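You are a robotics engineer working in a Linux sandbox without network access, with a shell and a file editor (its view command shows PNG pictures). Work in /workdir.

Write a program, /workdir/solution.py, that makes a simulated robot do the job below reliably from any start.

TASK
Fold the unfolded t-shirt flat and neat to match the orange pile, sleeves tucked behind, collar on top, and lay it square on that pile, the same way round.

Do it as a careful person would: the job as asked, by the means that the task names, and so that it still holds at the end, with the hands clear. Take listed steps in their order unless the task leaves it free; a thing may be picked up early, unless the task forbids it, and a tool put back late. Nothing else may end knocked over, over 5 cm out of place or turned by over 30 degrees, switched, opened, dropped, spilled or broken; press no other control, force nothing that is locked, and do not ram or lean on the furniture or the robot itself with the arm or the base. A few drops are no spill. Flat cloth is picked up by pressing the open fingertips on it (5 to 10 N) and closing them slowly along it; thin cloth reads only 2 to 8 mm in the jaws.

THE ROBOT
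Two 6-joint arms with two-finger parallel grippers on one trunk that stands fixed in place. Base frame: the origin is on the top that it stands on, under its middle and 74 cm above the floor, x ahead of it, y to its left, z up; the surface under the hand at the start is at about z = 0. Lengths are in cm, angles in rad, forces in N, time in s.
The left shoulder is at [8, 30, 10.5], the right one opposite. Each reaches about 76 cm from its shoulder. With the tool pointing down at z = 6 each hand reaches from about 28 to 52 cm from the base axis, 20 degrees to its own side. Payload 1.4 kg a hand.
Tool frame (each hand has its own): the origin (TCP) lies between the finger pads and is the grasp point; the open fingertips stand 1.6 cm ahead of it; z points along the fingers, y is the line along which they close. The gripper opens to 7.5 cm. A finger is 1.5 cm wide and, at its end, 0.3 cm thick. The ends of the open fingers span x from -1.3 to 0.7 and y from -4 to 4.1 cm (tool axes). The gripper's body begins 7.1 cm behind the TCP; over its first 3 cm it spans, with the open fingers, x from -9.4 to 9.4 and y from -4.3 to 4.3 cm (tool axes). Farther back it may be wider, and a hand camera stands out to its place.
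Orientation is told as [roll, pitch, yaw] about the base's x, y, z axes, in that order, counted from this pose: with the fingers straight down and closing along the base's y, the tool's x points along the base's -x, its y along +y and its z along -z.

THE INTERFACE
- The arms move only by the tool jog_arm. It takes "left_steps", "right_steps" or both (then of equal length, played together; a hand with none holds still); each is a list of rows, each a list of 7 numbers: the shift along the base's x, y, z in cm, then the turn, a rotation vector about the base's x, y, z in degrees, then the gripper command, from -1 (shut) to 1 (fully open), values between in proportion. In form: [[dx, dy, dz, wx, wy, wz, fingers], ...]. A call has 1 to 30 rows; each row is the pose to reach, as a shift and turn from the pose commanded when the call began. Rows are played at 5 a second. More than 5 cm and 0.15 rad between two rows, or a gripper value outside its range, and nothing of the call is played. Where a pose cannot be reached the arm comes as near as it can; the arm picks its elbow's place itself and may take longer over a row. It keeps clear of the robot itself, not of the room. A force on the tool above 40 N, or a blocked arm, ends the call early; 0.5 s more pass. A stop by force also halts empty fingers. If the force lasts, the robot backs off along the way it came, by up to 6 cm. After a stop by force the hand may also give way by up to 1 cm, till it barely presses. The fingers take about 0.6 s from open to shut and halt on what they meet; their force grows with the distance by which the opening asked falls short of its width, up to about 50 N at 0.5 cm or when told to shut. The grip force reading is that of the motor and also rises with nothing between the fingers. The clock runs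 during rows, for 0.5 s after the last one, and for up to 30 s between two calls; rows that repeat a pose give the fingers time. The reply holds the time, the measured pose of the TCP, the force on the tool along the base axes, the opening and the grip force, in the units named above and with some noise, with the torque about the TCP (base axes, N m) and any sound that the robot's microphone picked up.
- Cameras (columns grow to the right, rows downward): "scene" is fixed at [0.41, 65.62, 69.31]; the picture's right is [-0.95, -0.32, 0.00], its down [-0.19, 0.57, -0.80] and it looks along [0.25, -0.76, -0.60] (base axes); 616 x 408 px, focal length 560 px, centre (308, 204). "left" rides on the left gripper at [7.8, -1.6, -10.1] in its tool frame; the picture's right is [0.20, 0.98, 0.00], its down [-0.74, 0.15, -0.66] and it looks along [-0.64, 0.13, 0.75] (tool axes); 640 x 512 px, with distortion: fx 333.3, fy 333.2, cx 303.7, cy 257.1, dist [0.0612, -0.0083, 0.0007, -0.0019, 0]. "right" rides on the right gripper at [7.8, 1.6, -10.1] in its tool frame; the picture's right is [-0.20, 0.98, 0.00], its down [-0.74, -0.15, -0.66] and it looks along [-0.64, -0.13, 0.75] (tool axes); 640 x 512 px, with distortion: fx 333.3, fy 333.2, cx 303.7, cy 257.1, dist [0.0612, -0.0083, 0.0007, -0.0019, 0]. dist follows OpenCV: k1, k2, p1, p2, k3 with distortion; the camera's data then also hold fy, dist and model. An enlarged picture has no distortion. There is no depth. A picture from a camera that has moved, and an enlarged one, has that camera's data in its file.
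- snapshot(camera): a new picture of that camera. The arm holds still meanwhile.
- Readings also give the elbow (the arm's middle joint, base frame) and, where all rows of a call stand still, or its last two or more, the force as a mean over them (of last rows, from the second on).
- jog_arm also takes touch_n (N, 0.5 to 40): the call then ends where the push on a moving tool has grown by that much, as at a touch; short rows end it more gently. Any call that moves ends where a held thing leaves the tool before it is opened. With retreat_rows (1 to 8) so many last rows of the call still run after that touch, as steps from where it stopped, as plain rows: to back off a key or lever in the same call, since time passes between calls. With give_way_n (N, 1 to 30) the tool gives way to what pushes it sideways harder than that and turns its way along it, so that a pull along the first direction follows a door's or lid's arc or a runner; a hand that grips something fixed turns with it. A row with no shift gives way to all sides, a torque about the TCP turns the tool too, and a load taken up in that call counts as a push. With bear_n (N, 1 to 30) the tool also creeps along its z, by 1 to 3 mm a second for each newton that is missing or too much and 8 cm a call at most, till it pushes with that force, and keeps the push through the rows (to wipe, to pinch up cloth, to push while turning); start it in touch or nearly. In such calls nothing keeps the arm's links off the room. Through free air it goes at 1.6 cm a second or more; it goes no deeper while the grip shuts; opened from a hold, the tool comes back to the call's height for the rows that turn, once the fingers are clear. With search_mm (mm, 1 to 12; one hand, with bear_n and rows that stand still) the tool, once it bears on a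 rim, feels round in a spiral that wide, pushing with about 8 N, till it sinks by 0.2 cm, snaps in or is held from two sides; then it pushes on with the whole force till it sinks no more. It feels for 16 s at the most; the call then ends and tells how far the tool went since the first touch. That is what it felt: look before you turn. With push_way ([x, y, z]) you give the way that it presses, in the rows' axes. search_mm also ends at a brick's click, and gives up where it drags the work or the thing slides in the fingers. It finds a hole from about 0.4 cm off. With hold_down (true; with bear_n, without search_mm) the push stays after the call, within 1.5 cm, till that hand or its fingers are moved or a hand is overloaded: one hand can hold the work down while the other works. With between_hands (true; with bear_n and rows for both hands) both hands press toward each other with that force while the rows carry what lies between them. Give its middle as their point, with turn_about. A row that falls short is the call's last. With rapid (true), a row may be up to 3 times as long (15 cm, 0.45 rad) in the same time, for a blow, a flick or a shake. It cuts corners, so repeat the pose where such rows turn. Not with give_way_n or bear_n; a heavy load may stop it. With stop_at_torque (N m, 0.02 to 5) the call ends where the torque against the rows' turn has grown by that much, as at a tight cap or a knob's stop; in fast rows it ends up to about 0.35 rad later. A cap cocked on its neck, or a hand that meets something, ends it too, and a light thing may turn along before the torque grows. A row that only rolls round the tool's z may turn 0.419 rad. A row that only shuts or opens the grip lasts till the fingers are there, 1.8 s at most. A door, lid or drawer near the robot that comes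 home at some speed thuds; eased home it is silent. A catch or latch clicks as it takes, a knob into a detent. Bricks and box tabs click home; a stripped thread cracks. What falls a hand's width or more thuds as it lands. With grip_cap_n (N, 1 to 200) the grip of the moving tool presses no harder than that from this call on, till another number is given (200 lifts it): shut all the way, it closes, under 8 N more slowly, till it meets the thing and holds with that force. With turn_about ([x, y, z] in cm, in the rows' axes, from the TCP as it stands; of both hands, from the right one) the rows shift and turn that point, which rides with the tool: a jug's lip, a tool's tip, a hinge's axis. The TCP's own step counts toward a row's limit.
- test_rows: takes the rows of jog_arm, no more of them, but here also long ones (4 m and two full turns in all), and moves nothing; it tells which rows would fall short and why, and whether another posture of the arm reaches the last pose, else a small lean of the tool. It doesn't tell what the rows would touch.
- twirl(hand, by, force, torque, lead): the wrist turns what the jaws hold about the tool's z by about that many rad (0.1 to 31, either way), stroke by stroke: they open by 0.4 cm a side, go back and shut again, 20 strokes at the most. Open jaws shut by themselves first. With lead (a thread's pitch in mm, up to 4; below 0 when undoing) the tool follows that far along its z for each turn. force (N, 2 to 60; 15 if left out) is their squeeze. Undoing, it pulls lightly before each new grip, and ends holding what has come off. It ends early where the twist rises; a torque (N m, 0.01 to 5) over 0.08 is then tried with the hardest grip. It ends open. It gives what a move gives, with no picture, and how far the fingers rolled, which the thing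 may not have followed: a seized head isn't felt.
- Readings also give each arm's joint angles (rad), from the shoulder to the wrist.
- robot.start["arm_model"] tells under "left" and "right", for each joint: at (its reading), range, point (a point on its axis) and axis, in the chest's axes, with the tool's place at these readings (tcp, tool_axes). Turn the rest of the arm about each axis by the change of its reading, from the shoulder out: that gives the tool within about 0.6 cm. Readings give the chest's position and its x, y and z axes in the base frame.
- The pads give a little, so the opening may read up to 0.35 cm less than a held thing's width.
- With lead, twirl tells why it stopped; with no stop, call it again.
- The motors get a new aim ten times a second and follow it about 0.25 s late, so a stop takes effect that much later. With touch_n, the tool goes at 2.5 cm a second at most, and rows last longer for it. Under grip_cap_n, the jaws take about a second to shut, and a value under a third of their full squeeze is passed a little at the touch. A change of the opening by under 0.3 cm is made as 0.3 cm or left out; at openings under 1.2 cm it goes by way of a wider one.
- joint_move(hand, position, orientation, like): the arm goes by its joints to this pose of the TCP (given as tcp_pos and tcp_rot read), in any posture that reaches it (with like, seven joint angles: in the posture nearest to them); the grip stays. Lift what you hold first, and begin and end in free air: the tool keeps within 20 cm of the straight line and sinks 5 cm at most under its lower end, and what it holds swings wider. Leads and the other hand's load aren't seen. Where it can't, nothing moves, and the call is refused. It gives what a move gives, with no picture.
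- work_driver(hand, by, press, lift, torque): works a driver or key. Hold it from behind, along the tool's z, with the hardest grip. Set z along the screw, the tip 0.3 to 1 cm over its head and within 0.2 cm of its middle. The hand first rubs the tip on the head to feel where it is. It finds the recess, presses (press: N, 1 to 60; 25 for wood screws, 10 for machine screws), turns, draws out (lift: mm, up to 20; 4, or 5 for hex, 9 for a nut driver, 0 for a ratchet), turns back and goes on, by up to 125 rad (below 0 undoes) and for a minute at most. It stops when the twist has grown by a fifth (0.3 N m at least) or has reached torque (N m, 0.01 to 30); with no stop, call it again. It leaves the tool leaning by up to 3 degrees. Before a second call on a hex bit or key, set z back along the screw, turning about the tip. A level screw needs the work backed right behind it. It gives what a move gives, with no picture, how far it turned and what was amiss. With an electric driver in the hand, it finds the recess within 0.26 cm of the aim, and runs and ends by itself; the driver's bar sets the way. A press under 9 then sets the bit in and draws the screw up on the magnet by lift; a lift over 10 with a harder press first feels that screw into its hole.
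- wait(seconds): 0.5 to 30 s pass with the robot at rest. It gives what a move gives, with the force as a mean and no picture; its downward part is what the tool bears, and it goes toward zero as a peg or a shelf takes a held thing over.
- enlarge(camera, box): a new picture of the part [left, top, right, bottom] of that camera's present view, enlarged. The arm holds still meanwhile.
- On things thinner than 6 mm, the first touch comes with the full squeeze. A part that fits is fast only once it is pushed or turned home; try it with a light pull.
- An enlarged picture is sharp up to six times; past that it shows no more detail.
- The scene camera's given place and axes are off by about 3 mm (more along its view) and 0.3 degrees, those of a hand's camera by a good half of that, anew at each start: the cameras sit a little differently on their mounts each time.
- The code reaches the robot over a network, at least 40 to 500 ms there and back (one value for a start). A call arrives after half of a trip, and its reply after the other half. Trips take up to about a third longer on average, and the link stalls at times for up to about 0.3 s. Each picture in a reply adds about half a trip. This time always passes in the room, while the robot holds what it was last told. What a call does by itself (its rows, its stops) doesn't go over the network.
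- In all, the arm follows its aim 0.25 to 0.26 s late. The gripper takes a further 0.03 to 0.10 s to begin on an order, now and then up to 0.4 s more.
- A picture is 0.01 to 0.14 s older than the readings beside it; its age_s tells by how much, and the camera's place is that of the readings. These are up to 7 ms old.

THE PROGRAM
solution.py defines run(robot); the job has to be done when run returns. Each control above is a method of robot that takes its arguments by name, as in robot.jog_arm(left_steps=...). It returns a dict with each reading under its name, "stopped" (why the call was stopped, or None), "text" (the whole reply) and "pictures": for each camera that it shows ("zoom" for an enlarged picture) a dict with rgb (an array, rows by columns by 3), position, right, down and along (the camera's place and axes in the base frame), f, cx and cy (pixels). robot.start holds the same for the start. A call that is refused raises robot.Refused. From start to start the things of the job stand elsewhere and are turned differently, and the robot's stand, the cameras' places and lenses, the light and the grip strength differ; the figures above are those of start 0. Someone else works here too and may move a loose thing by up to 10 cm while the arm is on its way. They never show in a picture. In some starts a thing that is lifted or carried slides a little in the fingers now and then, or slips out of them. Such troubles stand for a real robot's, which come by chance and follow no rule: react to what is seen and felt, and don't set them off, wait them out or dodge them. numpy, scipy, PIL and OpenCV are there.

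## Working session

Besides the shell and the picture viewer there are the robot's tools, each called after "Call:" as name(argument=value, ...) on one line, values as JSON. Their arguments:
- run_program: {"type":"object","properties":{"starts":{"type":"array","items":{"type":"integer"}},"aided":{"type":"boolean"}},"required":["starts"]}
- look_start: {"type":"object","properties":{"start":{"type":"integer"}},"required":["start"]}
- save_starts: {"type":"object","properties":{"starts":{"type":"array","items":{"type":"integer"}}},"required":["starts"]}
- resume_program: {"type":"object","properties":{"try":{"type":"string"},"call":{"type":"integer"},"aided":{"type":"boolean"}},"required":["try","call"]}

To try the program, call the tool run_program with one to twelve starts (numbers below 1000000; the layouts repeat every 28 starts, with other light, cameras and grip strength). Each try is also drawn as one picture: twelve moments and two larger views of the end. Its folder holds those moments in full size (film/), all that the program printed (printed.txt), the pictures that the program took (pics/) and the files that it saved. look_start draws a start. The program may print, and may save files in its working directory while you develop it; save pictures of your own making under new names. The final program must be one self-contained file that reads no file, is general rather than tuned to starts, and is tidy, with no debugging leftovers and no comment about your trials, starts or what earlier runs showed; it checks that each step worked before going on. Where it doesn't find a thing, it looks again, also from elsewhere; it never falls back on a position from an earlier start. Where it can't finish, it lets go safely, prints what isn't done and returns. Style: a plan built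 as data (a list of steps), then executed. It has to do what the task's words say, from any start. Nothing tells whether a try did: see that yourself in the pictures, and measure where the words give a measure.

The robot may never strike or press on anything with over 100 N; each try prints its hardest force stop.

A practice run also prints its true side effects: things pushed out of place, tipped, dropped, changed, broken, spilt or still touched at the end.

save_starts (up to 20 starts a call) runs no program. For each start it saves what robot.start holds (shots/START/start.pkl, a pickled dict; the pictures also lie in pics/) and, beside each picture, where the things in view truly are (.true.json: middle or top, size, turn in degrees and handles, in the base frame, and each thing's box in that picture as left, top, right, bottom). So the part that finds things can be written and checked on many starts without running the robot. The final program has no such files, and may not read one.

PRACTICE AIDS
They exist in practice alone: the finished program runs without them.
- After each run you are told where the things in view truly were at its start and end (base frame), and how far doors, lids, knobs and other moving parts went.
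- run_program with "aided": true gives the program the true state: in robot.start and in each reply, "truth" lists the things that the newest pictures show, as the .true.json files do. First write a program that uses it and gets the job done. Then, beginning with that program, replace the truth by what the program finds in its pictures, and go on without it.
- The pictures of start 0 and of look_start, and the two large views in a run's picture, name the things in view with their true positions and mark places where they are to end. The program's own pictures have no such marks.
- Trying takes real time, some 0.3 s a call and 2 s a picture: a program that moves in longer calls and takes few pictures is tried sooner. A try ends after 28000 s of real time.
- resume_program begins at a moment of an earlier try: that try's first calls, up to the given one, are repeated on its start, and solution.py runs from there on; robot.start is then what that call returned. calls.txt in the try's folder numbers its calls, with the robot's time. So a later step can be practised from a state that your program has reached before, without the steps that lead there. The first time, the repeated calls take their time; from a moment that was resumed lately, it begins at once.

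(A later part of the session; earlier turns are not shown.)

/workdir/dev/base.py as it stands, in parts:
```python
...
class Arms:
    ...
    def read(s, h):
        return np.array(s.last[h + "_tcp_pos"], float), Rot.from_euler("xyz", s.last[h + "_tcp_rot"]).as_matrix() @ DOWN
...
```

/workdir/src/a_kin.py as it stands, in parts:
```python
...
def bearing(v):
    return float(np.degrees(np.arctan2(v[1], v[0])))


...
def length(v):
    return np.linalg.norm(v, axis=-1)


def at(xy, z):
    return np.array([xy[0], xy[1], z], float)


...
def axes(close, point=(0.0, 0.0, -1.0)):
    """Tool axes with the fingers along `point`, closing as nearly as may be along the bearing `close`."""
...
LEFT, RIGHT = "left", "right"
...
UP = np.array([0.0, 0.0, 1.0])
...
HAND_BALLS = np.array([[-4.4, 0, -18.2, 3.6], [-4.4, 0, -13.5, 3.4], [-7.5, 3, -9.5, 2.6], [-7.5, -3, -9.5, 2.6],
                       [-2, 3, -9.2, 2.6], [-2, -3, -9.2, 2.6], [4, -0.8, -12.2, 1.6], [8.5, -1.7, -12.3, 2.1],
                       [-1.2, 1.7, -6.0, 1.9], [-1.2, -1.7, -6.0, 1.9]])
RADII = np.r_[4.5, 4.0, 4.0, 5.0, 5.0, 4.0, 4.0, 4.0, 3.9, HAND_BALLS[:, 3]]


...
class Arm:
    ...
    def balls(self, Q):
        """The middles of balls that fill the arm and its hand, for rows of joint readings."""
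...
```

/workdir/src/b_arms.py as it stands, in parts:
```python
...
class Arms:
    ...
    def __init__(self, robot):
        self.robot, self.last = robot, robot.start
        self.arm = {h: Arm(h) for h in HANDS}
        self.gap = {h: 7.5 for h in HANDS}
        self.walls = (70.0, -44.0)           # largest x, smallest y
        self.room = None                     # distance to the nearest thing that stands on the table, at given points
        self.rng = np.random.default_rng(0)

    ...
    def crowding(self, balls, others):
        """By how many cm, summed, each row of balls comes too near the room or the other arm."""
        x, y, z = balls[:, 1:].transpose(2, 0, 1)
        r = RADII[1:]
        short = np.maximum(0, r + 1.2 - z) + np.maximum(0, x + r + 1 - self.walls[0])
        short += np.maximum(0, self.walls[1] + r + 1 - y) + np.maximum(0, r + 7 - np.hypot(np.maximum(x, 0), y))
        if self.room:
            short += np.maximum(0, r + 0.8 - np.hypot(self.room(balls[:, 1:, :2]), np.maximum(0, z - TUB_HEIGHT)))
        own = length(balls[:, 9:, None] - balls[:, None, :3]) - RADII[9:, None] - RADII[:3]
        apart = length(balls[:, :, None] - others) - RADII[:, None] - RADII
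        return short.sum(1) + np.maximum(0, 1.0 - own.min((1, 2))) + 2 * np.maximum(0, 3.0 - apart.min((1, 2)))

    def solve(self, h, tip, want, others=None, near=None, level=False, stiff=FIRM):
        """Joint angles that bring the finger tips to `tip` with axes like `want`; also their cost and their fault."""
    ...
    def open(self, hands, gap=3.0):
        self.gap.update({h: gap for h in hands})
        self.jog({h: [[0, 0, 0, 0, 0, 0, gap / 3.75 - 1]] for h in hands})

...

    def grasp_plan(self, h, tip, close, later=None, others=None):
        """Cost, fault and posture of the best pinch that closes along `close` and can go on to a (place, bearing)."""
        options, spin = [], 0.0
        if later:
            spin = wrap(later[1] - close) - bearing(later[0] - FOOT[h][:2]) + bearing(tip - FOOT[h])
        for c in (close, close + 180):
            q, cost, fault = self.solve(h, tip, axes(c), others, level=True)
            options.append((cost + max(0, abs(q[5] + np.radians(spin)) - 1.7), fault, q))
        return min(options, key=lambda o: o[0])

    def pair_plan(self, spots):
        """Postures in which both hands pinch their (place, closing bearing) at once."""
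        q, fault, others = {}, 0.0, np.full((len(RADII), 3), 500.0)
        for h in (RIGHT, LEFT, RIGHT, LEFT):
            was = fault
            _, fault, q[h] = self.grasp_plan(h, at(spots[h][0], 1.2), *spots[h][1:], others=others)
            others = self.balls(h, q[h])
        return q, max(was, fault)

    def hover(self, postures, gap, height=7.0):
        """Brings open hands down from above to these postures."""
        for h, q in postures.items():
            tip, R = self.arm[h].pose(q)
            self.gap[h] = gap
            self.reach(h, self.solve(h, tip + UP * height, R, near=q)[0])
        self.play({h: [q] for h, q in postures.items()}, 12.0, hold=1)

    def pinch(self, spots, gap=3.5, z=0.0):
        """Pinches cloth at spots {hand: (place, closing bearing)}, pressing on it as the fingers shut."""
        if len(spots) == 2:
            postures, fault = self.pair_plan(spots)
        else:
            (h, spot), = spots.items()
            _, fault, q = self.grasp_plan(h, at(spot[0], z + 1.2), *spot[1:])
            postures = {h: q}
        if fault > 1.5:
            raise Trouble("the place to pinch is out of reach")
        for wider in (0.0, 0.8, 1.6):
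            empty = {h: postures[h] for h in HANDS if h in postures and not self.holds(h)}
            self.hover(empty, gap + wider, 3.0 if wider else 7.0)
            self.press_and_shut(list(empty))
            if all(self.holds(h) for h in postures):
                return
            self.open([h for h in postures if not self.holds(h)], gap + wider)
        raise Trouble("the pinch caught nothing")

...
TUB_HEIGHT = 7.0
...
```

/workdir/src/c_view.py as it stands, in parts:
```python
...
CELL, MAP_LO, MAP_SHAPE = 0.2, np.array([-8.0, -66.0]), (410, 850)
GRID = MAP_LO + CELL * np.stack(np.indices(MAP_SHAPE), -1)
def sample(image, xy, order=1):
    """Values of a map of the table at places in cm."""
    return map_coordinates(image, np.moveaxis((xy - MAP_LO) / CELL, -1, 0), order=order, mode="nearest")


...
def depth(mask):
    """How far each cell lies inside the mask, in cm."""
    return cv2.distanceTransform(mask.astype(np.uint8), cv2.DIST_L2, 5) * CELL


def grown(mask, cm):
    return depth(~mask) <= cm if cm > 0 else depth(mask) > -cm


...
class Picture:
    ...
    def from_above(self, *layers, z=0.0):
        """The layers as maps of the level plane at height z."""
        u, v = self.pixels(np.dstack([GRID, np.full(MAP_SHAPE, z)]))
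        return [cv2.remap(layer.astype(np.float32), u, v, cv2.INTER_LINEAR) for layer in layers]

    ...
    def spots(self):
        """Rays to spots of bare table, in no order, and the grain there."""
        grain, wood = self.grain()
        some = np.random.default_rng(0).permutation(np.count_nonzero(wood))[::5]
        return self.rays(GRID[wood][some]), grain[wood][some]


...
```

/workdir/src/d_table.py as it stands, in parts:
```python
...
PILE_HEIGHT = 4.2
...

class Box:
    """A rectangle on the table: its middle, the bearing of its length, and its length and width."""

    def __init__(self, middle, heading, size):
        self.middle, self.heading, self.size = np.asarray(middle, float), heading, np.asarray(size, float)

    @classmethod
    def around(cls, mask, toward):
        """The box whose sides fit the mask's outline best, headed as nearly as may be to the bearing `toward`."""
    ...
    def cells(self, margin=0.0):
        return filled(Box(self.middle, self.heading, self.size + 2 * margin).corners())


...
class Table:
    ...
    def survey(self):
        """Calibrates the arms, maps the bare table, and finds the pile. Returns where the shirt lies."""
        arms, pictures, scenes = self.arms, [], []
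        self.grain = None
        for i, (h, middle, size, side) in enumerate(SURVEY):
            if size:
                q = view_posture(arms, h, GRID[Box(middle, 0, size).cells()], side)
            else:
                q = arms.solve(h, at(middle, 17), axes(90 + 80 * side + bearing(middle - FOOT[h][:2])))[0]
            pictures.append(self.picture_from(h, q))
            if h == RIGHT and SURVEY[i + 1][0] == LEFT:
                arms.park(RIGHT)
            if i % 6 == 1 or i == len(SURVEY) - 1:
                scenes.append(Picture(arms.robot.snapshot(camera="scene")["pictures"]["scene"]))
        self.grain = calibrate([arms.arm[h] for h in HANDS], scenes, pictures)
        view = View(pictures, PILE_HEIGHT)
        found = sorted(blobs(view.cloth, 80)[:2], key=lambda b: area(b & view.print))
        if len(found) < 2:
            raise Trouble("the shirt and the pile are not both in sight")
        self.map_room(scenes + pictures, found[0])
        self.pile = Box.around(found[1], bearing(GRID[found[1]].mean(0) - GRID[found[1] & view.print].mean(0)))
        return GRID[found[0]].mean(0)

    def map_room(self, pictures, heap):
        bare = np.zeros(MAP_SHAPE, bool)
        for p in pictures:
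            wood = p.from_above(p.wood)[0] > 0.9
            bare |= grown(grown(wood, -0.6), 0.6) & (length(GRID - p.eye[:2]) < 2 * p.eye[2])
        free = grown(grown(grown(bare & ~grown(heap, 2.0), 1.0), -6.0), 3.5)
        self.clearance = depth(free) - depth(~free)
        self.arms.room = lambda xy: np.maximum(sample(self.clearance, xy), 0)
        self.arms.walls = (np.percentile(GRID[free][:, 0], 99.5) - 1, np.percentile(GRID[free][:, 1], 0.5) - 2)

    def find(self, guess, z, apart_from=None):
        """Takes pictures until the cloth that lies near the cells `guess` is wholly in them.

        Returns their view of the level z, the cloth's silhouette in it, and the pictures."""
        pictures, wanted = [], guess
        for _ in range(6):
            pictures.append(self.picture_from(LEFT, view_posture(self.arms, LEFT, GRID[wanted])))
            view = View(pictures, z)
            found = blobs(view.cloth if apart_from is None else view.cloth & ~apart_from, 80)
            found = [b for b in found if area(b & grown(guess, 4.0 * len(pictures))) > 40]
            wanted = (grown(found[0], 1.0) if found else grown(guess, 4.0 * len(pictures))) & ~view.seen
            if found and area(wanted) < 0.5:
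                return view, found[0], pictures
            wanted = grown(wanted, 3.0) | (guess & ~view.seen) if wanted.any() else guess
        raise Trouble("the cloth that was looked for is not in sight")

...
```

View /tmp/m.png

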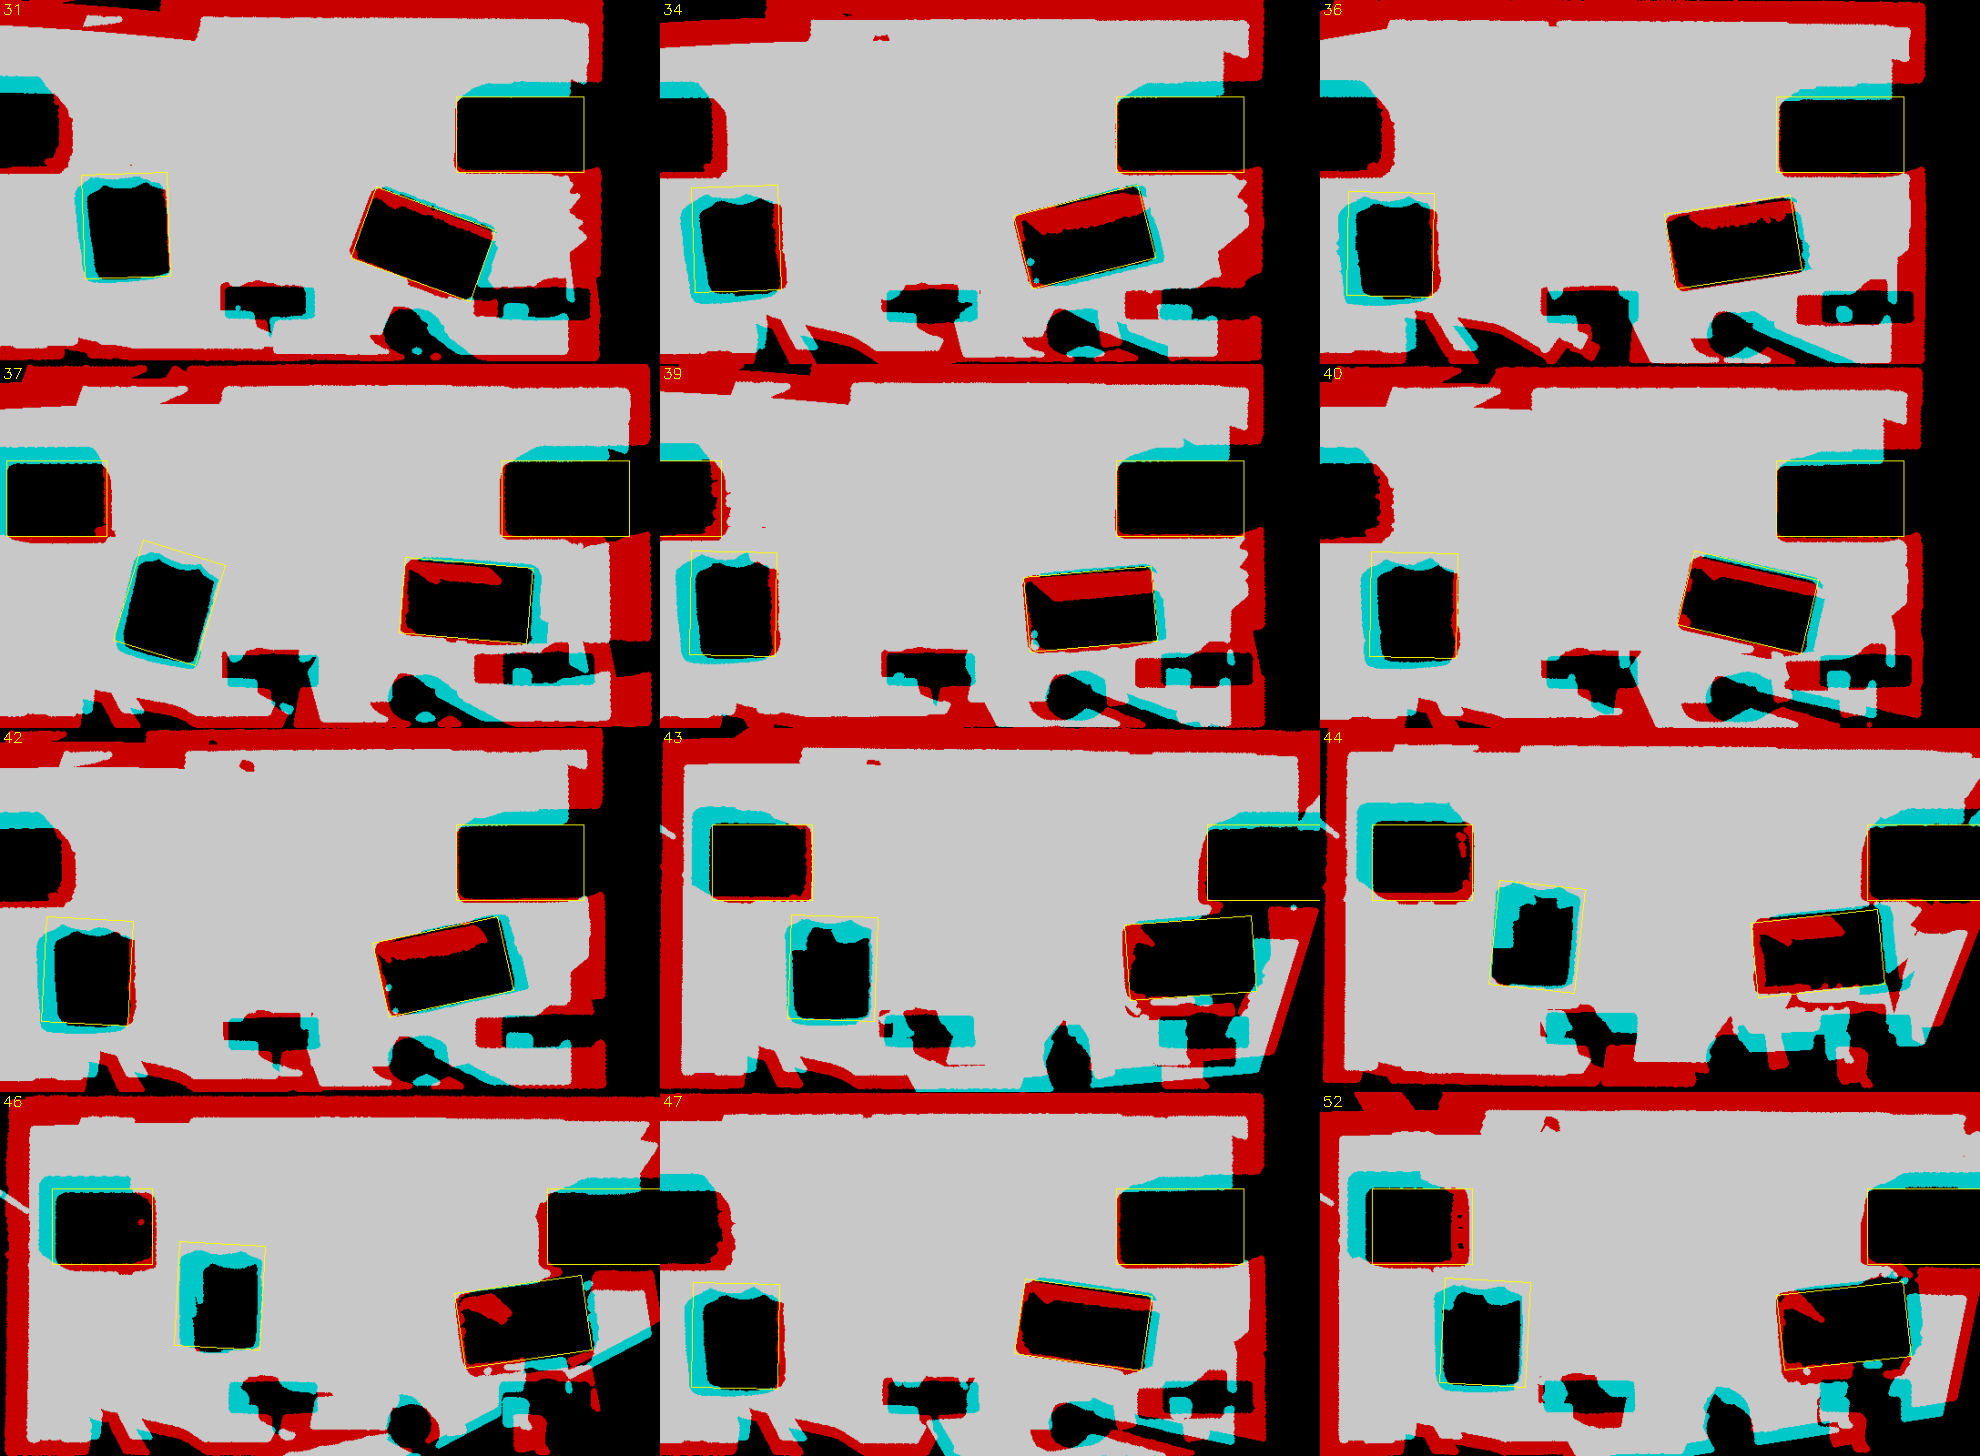

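```bash
cd /workdir; cp -r src /tmp/src_053; python - <<'E'
import re
def sub(f,a,b):
    s=open(f).read();assert s.count(a)==1,(f,a,s.count(a));open(f,'w').write(s.replace(a,b))
A,B,D,E,F='src/a_kin.py','src/b_arms.py','src/d_table.py','src/e_shirt.py','src/f_job.py'
sub(A,'''                       [-1.2, 1.7, -6.0, 1.9], [-1.2, -1.7, -6.0, 1.9]])
RADII = np.r_[4.5, 4.0, 4.0, 5.0, 5.0, 4.0, 4.0, 4.0, 3.9, HAND_BALLS[:, 3]]
''','''                       [-1.2, 2.6, -6.2, 2.0], [-1.2, -2.6, -6.2, 2.0], [-0.6, 2.0, -3.3, 1.4], [-0.6, -2.0, -3.3, 1.4],
                       [-0.3, 1.6, -0.9, 0.9], [-0.3, -1.6, -0.9, 0.9]])
RADII = np.r_[4.5, 4.0, 4.0, 5.0, 5.0, 4.0, 4.0, 4.0, 3.9, HAND_BALLS[:, 3]]
IS_FINGER = np.arange(len(RADII)) >= len(RADII) - 6
''')
sub(B,'''        short = np.maximum(0, r + 1.2 - z) + np.maximum(0, x + r + 1 - self.walls[0])
''','''        short = np.maximum(0, r + 1.2 - z) * ~IS_FINGER[1:] + np.maximum(0, x + r + 1 - self.walls[0])
''')
sub(B,'''            short += np.maximum(0, r + 0.8 - np.hypot(self.room(balls[:, 1:, :2]), np.maximum(0, z - TUB_HEIGHT)))
''','''            air = self.room(balls[:, 1:]) - r + IS_FINGER[1:] * 0.8
            short += 0.3 * np.maximum(0, 2.5 - air) + 2 * np.maximum(0, 1.0 - air)
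''')
sub(B,"# distance to the nearest thing that stands on the table, at given points","# tells how far points are from the things that stand on the table")
sub(B,'''    def grasp_plan(self, h, tip, close, later=None, others=None):''','''    def grasp_plan(self, h, tip, close, later=None, others=None, point=-UP):''')
sub(B,"self.solve(h, tip, axes(c), others, level=True)","self.solve(h, tip, axes(c, point), others, level=True)")
s=open(B).read();i=s.index('    def pair_plan');j=s.index('    def hover')
open(B,'w').write(s[:i]+'''    def pair_plan(self, spots):
        """Postures in which both hands pinch their (place, closing bearing) at once, leaning apart if they are close."""
        across, plans = at(spots[LEFT][0] - spots[RIGHT][0], 0), []
        for lean in (0.5, 0.3, 0.1, 0.75) if length(across) < 20 else (0.0,):
            q, costs, faults, others = {}, {}, {}, np.full((len(RADII), 3), 500.0)
            for h in (RIGHT, LEFT, RIGHT):
                point = (lean if h == RIGHT else -0.5 * (lean > 0)) * across / length(across) - UP
                costs[h], faults[h], q[h] = self.grasp_plan(h, at(spots[h][0], 1.2), *spots[h][1:], others=others, point=point)
                others = self.balls(h, q[h])
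            plans.append((sum(costs.values()) + (lean - 0.5) ** 2, max(faults.values()), q))
            if plans[-1][0] < 0.1:
                break
        return min(plans, key=lambda plan: plan[0])

'''+s[j:])
sub(B,"            postures, fault = self.pair_plan(spots)","            _, fault, postures = self.pair_plan(spots)")
sub(D,'''        self.map_room(scenes + pictures, found[0])
        self.pile = Box.around(found[1], bearing(GRID[found[1]].mean(0) - GRID[found[1] & view.print].mean(0)))
''','''        self.pile = Box.around(found[1], bearing(GRID[found[1]].mean(0) - GRID[found[1] & view.print].mean(0)))
        self.map_room(*(see_through(scenes + pictures, z) for z in (0.0, TUB_HEIGHT - 0.5)))
''')
s=open(D).read();i=s.index('    def map_room');j=s.index('    def find(')
open(D,'w').write(s[:i]+'''    def map_room(self, bare, open_above):
        """Keeps where the table is bare, and where nothing stands as high as a tub."""
        self.arms.walls = (np.percentile(GRID[bare][:, 0], 99.5) - 1, np.percentile(GRID[bare][:, 1], 0.5) - 2)
        open_above = open_above | self.pile.cells(2.5) | (GRID[..., 0] > self.arms.walls[0] - 12)
        self.clearance, from_tubs = depth(bare & open_above) - depth(~(bare & open_above)), depth(open_above)
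        self.arms.room = lambda points: np.min(
            [np.hypot(np.maximum(sample(apart, points[..., :2]), 0), np.maximum(points[..., 2] - height, 0))
             for apart, height in ((self.clearance, PILE_HEIGHT - 1), (from_tubs, TUB_HEIGHT + 0.5))], 0)

'''+s[j:])
sub(D,'''class Box:''','''def see_through(pictures, z):
    """The cells of the level z through which some picture shows bare table."""
    clear = np.zeros(MAP_SHAPE, bool)
    for p in pictures:
        wood = p.from_above(p.wood, z=z)[0] > 0.9
        clear |= grown(grown(wood, -0.6), 0.6) & (length(GRID - p.eye[:2]) < 2 * (p.eye[2] - z))
    return grown(grown(grown(clear, 1.0), -4.5), 3.5)


class Box:''')
E
cat dev/layouts.py | head -30; ls shots | wc -l; cat shots/0/pics/*scene*.true.json | head -c 600
```

```text
import json,glob,numpy as np,cv2,pickle
def things(s):
    T={}
    for f in sorted(glob.glob(f'/workdir/shots/{s}/pics/*.true.json')):
        for t in json.load(open(f))['things']:
            if 'size' in t: T[t['name']+str(round(t['centre'][2]))]=t
    return T
def rect(t):
    a=np.radians(t['yaw']);u=np.array([np.cos(a),np.sin(a)]);v=np.array([-u[1],u[0]])
    return np.array([np.array(t['centre'][:2])+i*u*t['size'][0]/2+j*v*t['size'][1]/2 for i,j in ((1,1),(1,-1),(-1,-1),(-1,1))])
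if __name__=='__main__':
    S=5;ims={o:np.full((85*S,150*S,3),255,np.uint8) for o in (0,10,20)}
    px=lambda P:np.int32(np.c_[(100-P[:,1])*S,(75-P[:,0])*S])
    for s in range(28):
        T=things(s)
        o=10 if s in (1,7,9,17,26) else 20 if s in (2,5,13,15,16,18,24) else 0
        for k,t in T.items():
            cv2.polylines(ims[o],[px(rect(t))],True,(0,120,255) if 'folded' in k else (90,90,90),1)
        print(s,o,[(k[:7],t['centre'][:2],t['yaw']) for k,t in T.items() if 'laundry' in k or k.endswith('shirt3')])
    for o,im in ims.items():
        for y in (30,-30):
            for r in (22,60): cv2.circle(im,tuple(map(int,px(np.array([[6,y]]))[0])),r*S,(0,160,0),1)
        for x in range(0,71,10):
            for y in range(-40,101,10): cv2.circle(im,tuple(map(int,px(np.array([[x,y]]))[0])),1,(255,0,0),-1)
            cv2.putText(im,str(x),(0,(75-x)*S),0,.35,(255,0,0))
        for y in range(-40,101,10): cv2.putText(im,str(y),((100-y)*S,10),0,.35,(255,0,0))
    cv2.imwrite('/tmp/m.png',np.vstack([np.hstack([ims[0],ims[10]]),np.hstack([ims[20],ims[20]*0])]))
30
{"time_s": 0.0, "things": [{"name": "orange t-shirt", "centre": [20.2, 0.0, 3.9], "corners": [[13.7, -4.3, 7.1], [25.5, -8.7, 1.8], [24.4, 9.1, 0.9], [16.0, 10.6, 0.8]], "top_z": 11.5, "own_corners": [[22.7, 4.9, 0.5], [21.7, -1.6, 0.6], [21.6, -8.6, 0.5], [16.6, 7.1, 0.5]], "lies_open": 0.17, "neck": [20.4, -5.5, 4.5], "box": [303, 224, 369, 331]}, {"name": "red napkin", "centre": [43.3, -31.1, 2.0], "corners": [[35.8, -24.8, 1.0], [36.0, -38.1, 2.3], [51.3, -37.0, 0.7], [51.2, -24.7, 0.5]], "top_z": 5.6, "own_corners": [[35.5, -36.4, 2.3], [51.3, -37.0, 0.7], [51.2, -24.7, 0.5], [35.8, -24.8
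```

```bash
cd /workdir && wc -l src/*.py && cat src/a_kin.py src/b_arms.py
```

```text
  139 src/a_kin.py
  264 src/b_arms.py
  250 src/c_view.py
  193 src/d_table.py
   94 src/e_shirt.py
  298 src/f_job.py
   52 src/g_plan.py
   87 src/x_dev.py
 1377 total
"""Folds the crumpled t-shirt and lays it on the orange pile."""
from collections import namedtuple
from contextlib import contextmanager, suppress
from functools import cached_property

import cv2
import numpy as np
from scipy.ndimage import binary_fill_holes, map_coordinates
from scipy.optimize import least_squares
from scipy.spatial import cKDTree
from scipy.spatial.transform import Rotation as Rot


class Trouble(Exception):
    """A step did not work."""


def unit(deg):
    return np.array([np.cos(np.radians(deg)), np.sin(np.radians(deg))])


def bearing(v):
    return float(np.degrees(np.arctan2(v[1], v[0])))


def wrap(deg, period=360.0):
    return (deg + period / 2) % period - period / 2


def length(v):
    return np.linalg.norm(v, axis=-1)


def at(xy, z):
    return np.array([xy[0], xy[1], z], float)


def spun(points, deg):
    c, s = unit(deg)
    return np.asarray(points, float) @ np.array([[c, s], [-s, c]])


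def axes(close, point=(0.0, 0.0, -1.0)):
    """Tool axes with the fingers along `point`, closing as nearly as may be along the bearing `close`."""
    z = np.asarray(point, float) / length(point)
    y = at(unit(close), 0)
    y = y - z * (y @ z)
    y /= length(y)
    return np.c_[np.cross(y, z), y, z]


def turned(R, about, deg):
    return Rot.from_rotvec(np.asarray(about, float) * deg, degrees=True).as_matrix() @ R


# ------------------------------------------------------------------------------------------------ the arms

LEFT, RIGHT = "left", "right"
HANDS = (LEFT, RIGHT)
OTHER = {LEFT: RIGHT, RIGHT: LEFT}
SIDE = {LEFT: 1.0, RIGHT: -1.0}
FOOT = {h: np.array([6.0, 30.0 * SIDE[h], 10.5]) for h in HANDS}
UP = np.array([0.0, 0.0, 1.0])
DOWN = np.diag([-1.0, 1.0, -1.0])
LINKS, CRANK = np.array([26.4, 25.22, 7.4]), 0.24
TIP = np.array([4.4, 0.0, 18.23])           # the finger tips from the wrist, in tool axes
TIP_AHEAD = 1.6                             # the finger tips from the TCP
ERRORS = 12                                 # how many errors of an arm are calibrated
Q_LO = np.array([-2.55, -1.53, 0.04, -1.53, -1.53, -2.05])
Q_HI = np.array([2.55, 2.05, 3.05, 1.53, 1.53, 2.05])
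# Balls (x, y, z, radius) that fill the left hand, from the finger tips in tool axes; the right one is its mirror image.
HAND_BALLS = np.array([[-4.4, 0, -18.2, 3.6], [-4.4, 0, -13.5, 3.4], [-7.5, 3, -9.5, 2.6], [-7.5, -3, -9.5, 2.6],
                       [-2, 3, -9.2, 2.6], [-2, -3, -9.2, 2.6], [4, -0.8, -12.2, 1.6], [8.5, -1.7, -12.3, 2.1],
                       [-1.2, 2.6, -6.2, 2.0], [-1.2, -2.6, -6.2, 2.0], [-0.6, 2.0, -3.3, 1.4], [-0.6, -2.0, -3.3, 1.4],
                       [-0.3, 1.6, -0.9, 0.9], [-0.3, -1.6, -0.9, 0.9]])
RADII = np.r_[4.5, 4.0, 4.0, 5.0, 5.0, 4.0, 4.0, 4.0, 3.9, HAND_BALLS[:, 3]]
IS_FINGER = np.arange(len(RADII)) >= len(RADII) - 6


def wrist_axes(W):
    """Tool axes in the arm's own plane for rows of (pitch, roll, spin)."""
    return Rot.from_euler("YXZ", W).as_matrix() @ DOWN


class Arm:
    """One arm's kinematics. `error` holds by how much its six joints are misread, and shifts of its hand and foot."""

    def __init__(self, h):
        self.h, self.foot, self.error = h, FOOT[h], np.zeros(ERRORS)

    def chain(self, Q):
        """Shoulder, elbow and both wrist joints; the slopes of the links; the turn of the arm's plane."""
        slope = np.c_[Q[:, 1], Q[:, 1] + Q[:, 2] - CRANK, Q[:, 1:4].sum(1)]
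        plane = Rot.from_euler("z", Q[:, :1]).as_matrix()
        out = plane[:, None, :, 0]
        limbs = (np.sin(slope)[..., None] * out + np.cos(slope)[..., None] * UP) * LINKS[:, None]
        return self.foot + np.cumsum(np.concatenate([2 * out, limbs], 1), 1), slope, plane

    def pose(self, Q, error=None):
        """The true finger tips and tool axes for joint readings, or for rows of readings or of errors."""
        error = self.error if error is None else error
        true = Q + error[..., :6]
        rows = np.atleast_2d(true)
        joints, slope, plane = self.chain(rows)
        R = plane @ wrist_axes(np.c_[slope[:, 2] - np.pi, rows[:, 4:]])
        tip = joints[:, 3] + R @ TIP + (plane @ error[..., 6:9, None])[..., 0] + error[..., 9:]
        return (tip, R) if true.ndim == 2 else (tip[0], R[0])

    def read_pose(self, Q):
        return self.pose(Q, np.zeros(ERRORS))

    def balls(self, Q):
        """The middles of balls that fill the arm and its hand, for rows of joint readings."""
        Q = np.atleast_2d(Q)
        joints, slope, plane = self.chain(Q + self.error[:6])
        shoulder, elbow, fore, wrist = joints.transpose(1, 0, 2)
        toward = lambda angle: np.sin(angle)[:, None] * plane[:, :, 0] + np.cos(angle)[:, None] * UP
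        crank = elbow + 6.0 * toward(slope[:, 1] - 1.33)
        arm = [shoulder, (2 * shoulder + elbow) / 3, (shoulder + 2 * elbow) / 3, elbow, (2 * crank + elbow) / 3,
               (2 * crank + fore) / 3, (crank + 2 * fore) / 3, fore, wrist + 6.0 * toward(slope[:, 2] - np.pi / 2)]
        tip, R = self.pose(Q)
        hand = tip[:, None] + (HAND_BALLS[:, :3] * [1, SIDE[self.h], 1]) @ R.transpose(0, 2, 1)
        return np.concatenate([np.stack(arm, 1), hand], 1)

    def joints_for(self, tip, W):
        """Joint readings that put the finger tips at `tip` for rows of wrist angles, and by how much they fall short."""
        offset = wrist_axes(W) @ TIP + self.error[6:9]
        d = tip - self.foot - self.error[9:]
        far = np.hypot(d[0], d[1])
        aside = np.arcsin(np.clip(offset[:, 1] / far, -1, 1))
        last = W[:, 0] + np.pi
        r = far * np.cos(aside) - offset[:, 0] - 2.0 - LINKS[2] * np.sin(last)
        z = d[2] - offset[:, 2] - LINKS[2] * np.cos(last)
        c = np.clip((r * r + z * z - LINKS[0] ** 2 - LINKS[1] ** 2) / (2 * LINKS[0] * LINKS[1]), -1, 1)
        bend = np.arccos(c)
        lift = np.arctan2(r, z) - np.arctan2(LINKS[1] * np.sin(bend), LINKS[0] + LINKS[1] * c)
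        Q = np.c_[np.arctan2(d[1], d[0]) - aside, lift, bend + CRANK, last - lift - bend - CRANK, W[:, 1:]]
        short = np.maximum(0, np.hypot(r, z) + 0.6 - LINKS[0] - LINKS[1]) + np.maximum(0, np.abs(offset[:, 1]) + 1 - far)
        return Q - self.error[:6], short


# How much it matters that a hand keeps its x, y and z axes: one from which cloth hangs may spin, or hinge along an edge.
FIRM, LOOSE, HINGED = (0.0, 1.0, 1.0), (0.0, 0.05, 1.0), (2.0, 0.0, 0.3)


class Arms:
    """Plans and plays the moves of both arms, clear of each other and of the room."""

    def __init__(self, robot):
        self.robot, self.last = robot, robot.start
        self.arm = {h: Arm(h) for h in HANDS}
        self.gap = {h: 7.5 for h in HANDS}
        self.walls = (70.0, -44.0)           # largest x, smallest y
        self.room = None                     # tells how far points are from the things that stand on the table
        self.rng = np.random.default_rng(0)

    def joints(self, h):
        j = self.last[h + "_joint angles"]
        return np.array([-SIDE[h] * j[0], j[1], j[3], j[4], SIDE[h] * (j[5] - np.pi / 2), SIDE[h] * j[6]])

    def pose(self, h):
        return self.arm[h].pose(self.joints(h))

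    def tip(self, h):
        return self.pose(h)[0]

    def balls(self, h, q=None):
        return self.arm[h].balls(self.joints(h) if q is None else q)[0]

    def holds(self, h):
        return self.gap[h] == 0 and self.last[h + "_finger_gap"] > 0.1

    def crowding(self, balls, others):
        """By how many cm, summed, each row of balls comes too near the room or the other arm."""
        x, y, z = balls[:, 1:].transpose(2, 0, 1)
        r = RADII[1:]
        short = np.maximum(0, r + 1.2 - z) * ~IS_FINGER[1:] + np.maximum(0, x + r + 1 - self.walls[0])
        short += np.maximum(0, self.walls[1] + r + 1 - y) + np.maximum(0, r + 7 - np.hypot(np.maximum(x, 0), y))
        if self.room:
            air = self.room(balls[:, 1:]) - r + IS_FINGER[1:] * 0.8
            short += 0.3 * np.maximum(0, 2.5 - air) + 2 * np.maximum(0, 1.0 - air)
        own = length(balls[:, 9:, None] - balls[:, None, :3]) - RADII[9:, None] - RADII[:3]
        apart = length(balls[:, :, None] - others) - RADII[:, None] - RADII
        return short.sum(1) + np.maximum(0, 1.0 - own.min((1, 2))) + 2 * np.maximum(0, 3.0 - apart.min((1, 2)))

    def solve(self, h, tip, want, others=None, near=None, level=False, stiff=FIRM):
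        """Joint angles that bring the finger tips to `tip` with axes like `want`; also their cost and their fault."""
        arm, others = self.arm[h], self.balls(OTHER[h]) if others is None else others
        if near is None:
            best = Rot.from_matrix(turned(want, UP, -bearing(tip - arm.foot)) @ DOWN).as_euler("YXZ")
        else:
            true = near + arm.error[:6]
            best = np.r_[true[1:4].sum() - np.pi, true[4:]]
        for spread in (0.6, 0.4, 0.2, 0.1, 0.04, 0.015) if near is None else (0.2, 0.1, 0.04, 0.015):
            W = best + np.r_[np.zeros((1, 3)), self.rng.standard_normal((140, 3)) * spread]
            W[:, 1:] = np.clip(W[:, 1:] - arm.error[4:6], Q_LO[4:] + 0.04, Q_HI[4:] - 0.04) + arm.error[4:6]
            Q, fault = arm.joints_for(tip, W)
            fault += 20 * np.maximum(0, np.maximum(Q_LO + 0.04 - Q, Q - Q_HI + 0.04)).sum(1)
            fault += self.crowding(arm.balls(Q), others)
            R = arm.pose(Q)[1]
            cost = fault + (1 - (R * want).sum(1)) @ stiff
            if level:
                cost += 60 * R[:, 2, 1] ** 2
            if near is not None:
                cost += 0.1 * ((Q - near) ** 2).sum(1)
            i = int(np.argmin(cost))
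            best = W[i]
        return np.clip(Q[i], Q_LO + 0.02, Q_HI - 0.02), cost[i], fault[i]

    def jog(self, rows, **options):
        steps = {h + "_steps": np.array(r, float).tolist() for h, r in rows.items()}
        self.last = self.robot.jog_arm(**steps, **options)

    def rows(self, h, Q):
        """Rows for jog_arm from where the hand is through the joint angles Q, each within the allowed step."""
        tip0, R0 = self.arm[h].read_pose(self.joints(h))
        shift, turn, rows = np.zeros(3), Rot.identity(), []
        for tip, R in zip(*self.arm[h].read_pose(Q)):
            step = tip - tip0 - TIP_AHEAD * (R[:, 2] - R0[:, 2]) - shift
            shift = shift + step * min(1, 4.9 / max(length(step), 1e-9))
            step = (Rot.from_matrix(R @ R0.T) * turn.inv()).as_rotvec()
            turn = Rot.from_rotvec(step * min(1, 0.148 / max(length(step), 1e-9))) * turn
            rows.append([*shift, *turn.as_rotvec(degrees=True), self.gap[h] / 3.75 - 1])
        return rows

    def play(self, paths, speed, hold=0, **options):
        """Moves through rows of joint angles, cut into even steps, at `speed` cm/s at most. False if it was stopped."""
        ways = {h: np.vstack([self.joints(h), Q]) for h, Q in paths.items()}
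        n = len(next(iter(ways.values())))
        along = lambda Q, t: np.stack([np.interp(t, np.arange(n), q) for q in Q.T], 1)
        fine = np.linspace(0, n - 1, 12 * (n - 1) + 1)
        need = np.full(len(fine) - 1, 1e-6)
        for h, Q in ways.items():
            tip, R = self.arm[h].pose(along(Q, fine))
            turn = Rot.from_matrix(R[1:] @ R[:-1].transpose(0, 2, 1)).magnitude()
            need = np.maximum(need, np.maximum(length(np.diff(tip, axis=0)) * 5 / speed, turn / 0.135))
        clock = np.r_[0, np.cumsum(need)]
        times = np.interp(np.linspace(0, clock[-1], int(np.ceil(clock[-1])) + 1)[1:], clock, fine)
        times = np.r_[times, times[-1:].repeat(hold)]
        for part in np.array_split(times, int(np.ceil(len(times) / 30))):
            self.jog({h: self.rows(h, along(Q, part)) for h, Q in ways.items()}, **options)
            if self.last["stopped"]:
                return False
        return True

    def route(self, keys, start=None, stiff=FIRM):
        """Joint angles along straight lines through keys {hand: (tip, axes)}, and the worst fault on the way."""
        q = {h: self.joints(h) for h in HANDS} | (start or {})
        was = {h: self.arm[h].pose(q[h]) for h in keys[0]}
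        paths, worst = {h: [] for h in was}, 0.0
        for key in keys:
            spin = {h: Rot.from_matrix(key[h][1] @ was[h][1].T).as_rotvec() for h in was}
            n = int(max(max(length(key[h][0] - was[h][0]) / 6, length(spin[h]) / 0.4) for h in was)) + 1
            for t in np.arange(1, n + 1) / n:
                for h, (tip, R) in was.items():
                    want = Rot.from_rotvec(spin[h] * t).as_matrix() @ R
                    q[h], _, fault = self.solve(h, tip + t * (key[h][0] - tip), want,
                                                self.balls(OTHER[h], q[OTHER[h]]), q[h], stiff=stiff)
                    paths[h].append(q[h])
                worst = max(worst, fault)
            was = key
        return paths, worst

    def carry(self, keys, speed=15.0, hold=0, stiff=FIRM, **options):
        paths, worst = self.route(keys, stiff=stiff)
        if worst > 4.0:
            raise Trouble("a move would not keep clear")
        if not self.play(paths, speed, hold, **options):
            raise Trouble("a move was stopped: " + str(self.last["stopped"]))

    def reach(self, h, goal, speed=24.0, hold=0):
        """Goes by the joints through free air, by way of one more posture where the direct way is not clear."""
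        arm, start, others = self.arm[h], self.joints(h), self.balls(OTHER[h])
        ends = arm.pose(np.array([start, goal]))[0]
        t = np.linspace(0, 1, 9)[1:, None]
        vias = np.r_[np.zeros((1, 6)), self.rng.standard_normal((150, 6)) * [0.4, 0.4, 0.4, 0.4, 0.2, 0.1]]
        vias = np.clip((start + goal) / 2 + vias, Q_LO + 0.04, Q_HI - 0.04)
        costs = []
        for via in vias:
            Q = np.r_[start + t * (via - start), via + t * (goal - via)]
            tips = arm.pose(Q)[0]
            floor = np.minimum((ends[:, 2] - 1 + 0.7 * length(tips[:, None, :2] - ends[:, :2])).min(1), TRAVEL_HEIGHT)
            fault = (self.crowding(arm.balls(Q), others) + np.maximum(0, floor - tips[:, 2])).sum()
            costs.append(fault + 3 * (length(via - start) + length(goal - via)))
            if fault == 0 and len(costs) == 1:
                break
        if not self.play({h: [vias[int(np.argmin(costs))], goal]}, speed, hold):
            raise Trouble("the arm was stopped on its way")

    def go(self, h, tip, close, point=(0.0, 0.0, -1.0), hold=0):
        options = [self.solve(h, np.asarray(tip, float), axes(c, point)) for c in (close, close + 180)]
        self.reach(h, min(options, key=lambda o: o[1])[0], hold=hold)

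    def park(self, h):
        self.go(h, (32, 36 * SIDE[h], 22), 90)

    def open(self, hands, gap=3.0):
        self.gap.update({h: gap for h in hands})
        self.jog({h: [[0, 0, 0, 0, 0, 0, gap / 3.75 - 1]] for h in hands})

    def shift(self, hands, by, speed=15.0):
        self.carry([{h: (self.tip(h) + by, self.pose(h)[1]) for h in hands}], speed)

    def let_go(self, hands, up=9.0, gap=3.0):
        self.open(hands, gap)
        self.shift(hands, UP * up, 20.0)

    def release(self):
        """Sets down what the hands hold, opens them, and takes them up and apart, as far as that can be done."""
        holding = [h for h in HANDS if self.holds(h)]
        with self.heedless():
            with suppress(Trouble, self.robot.Refused):
                if holding:
                    self.shift(holding, UP * min(0, TUB_HEIGHT + 2 - min(self.tip(h)[2] for h in holding)))
            for h in HANDS:
                with suppress(Trouble, self.robot.Refused):
                    self.open([h], 4.0)
                    if self.tip(h)[2] < TRAVEL_HEIGHT:
                        self.shift([h], UP * 9)
        with suppress(Trouble, self.robot.Refused):
            self.park(RIGHT)

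    @contextmanager
    def heedless(self):
        """Lets the hands come as near to the things on the table as they are told."""
        room, self.room = self.room, None
        try:
            yield
        finally:
            self.room = room

    def grasp_plan(self, h, tip, close, later=None, others=None, point=-UP):
        """Cost, fault and posture of the best pinch that closes along `close` and can go on to a (place, bearing)."""
        options, spin = [], 0.0
        if later:
            spin = wrap(later[1] - close) - bearing(later[0] - FOOT[h][:2]) + bearing(tip - FOOT[h])
        for c in (close, close + 180):
            q, cost, fault = self.solve(h, tip, axes(c, point), others, level=True)
            options.append((cost + max(0, abs(q[5] + np.radians(spin)) - 1.7), fault, q))
        return min(options, key=lambda o: o[0])

    def pair_plan(self, spots):
        """Postures in which both hands pinch their (place, closing bearing) at once, leaning apart if they are close."""
        across, plans = at(spots[LEFT][0] - spots[RIGHT][0], 0), []
        for lean in (0.5, 0.3, 0.1, 0.75) if length(across) < 20 else (0.0,):
            q, costs, faults, others = {}, {}, {}, np.full((len(RADII), 3), 500.0)
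            for h in (RIGHT, LEFT, RIGHT):
                point = (lean if h == RIGHT else -0.5 * (lean > 0)) * across / length(across) - UP
                costs[h], faults[h], q[h] = self.grasp_plan(h, at(spots[h][0], 1.2), *spots[h][1:], others=others, point=point)
                others = self.balls(h, q[h])
            plans.append((sum(costs.values()) + (lean - 0.5) ** 2, max(faults.values()), q))
            if plans[-1][0] < 0.1:
                break
        return min(plans, key=lambda plan: plan[0])

    def hover(self, postures, gap, height=7.0):
        """Brings open hands down from above to these postures."""
        for h, q in postures.items():
            tip, R = self.arm[h].pose(q)
            self.gap[h] = gap
            self.reach(h, self.solve(h, tip + UP * height, R, near=q)[0])
        self.play({h: [q] for h, q in postures.items()}, 12.0, hold=1)

    def pinch(self, spots, gap=3.5, z=0.0):
        """Pinches cloth at spots {hand: (place, closing bearing)}, pressing on it as the fingers shut."""
        if len(spots) == 2:
            _, fault, postures = self.pair_plan(spots)
        else:
            (h, spot), = spots.items()
            _, fault, q = self.grasp_plan(h, at(spot[0], z + 1.2), *spot[1:])
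            postures = {h: q}
        if fault > 1.5:
            raise Trouble("the place to pinch is out of reach")
        for wider in (0.0, 0.8, 1.6):
            empty = {h: postures[h] for h in HANDS if h in postures and not self.holds(h)}
            self.hover(empty, gap + wider, 3.0 if wider else 7.0)
            self.press_and_shut(list(empty))
            if all(self.holds(h) for h in postures):
                return
            self.open([h for h in postures if not self.holds(h)], gap + wider)
        raise Trouble("the pinch caught nothing")

    def press_and_shut(self, hands, force=7.0):
        steps = [1.0] * 5 + [0.75, 0.5, 0.0]
        rows = {h: [[0, 0, 0, 0, 0, 0, self.gap[h] * s / 3.75 - 1] for s in steps] for h in hands}
        self.jog(rows, bear_n=force, push_way=[0, 0, -1])
        self.gap.update({h: 0 for h in hands})

    def spread_out(self, hands, gap, force=3.0):
        """Undoes a pinch: presses the cloth down, opens the fingers along it, and lifts them."""
        self.jog({h: [[0, 0, 0, 0, 0, 0, g / 3.75 - 1] for g in [0] * 6 + [gap]] for h in hands},
                 bear_n=force, push_way=[0, 0, -1])
        self.gap.update({h: gap for h in hands})
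        self.shift(hands, UP * 9, 12.0)

    def swung(self, h, tip):
        """The finger tips at `tip`, with the axes that the hand has there if its wrist stays as it is."""
        was, R = self.pose(h)
        return tip, turned(R, UP, bearing(tip - FOOT[h]) - bearing(was - FOOT[h]))


TUB_HEIGHT = 7.0
TRAVEL_HEIGHT = 12.0
```

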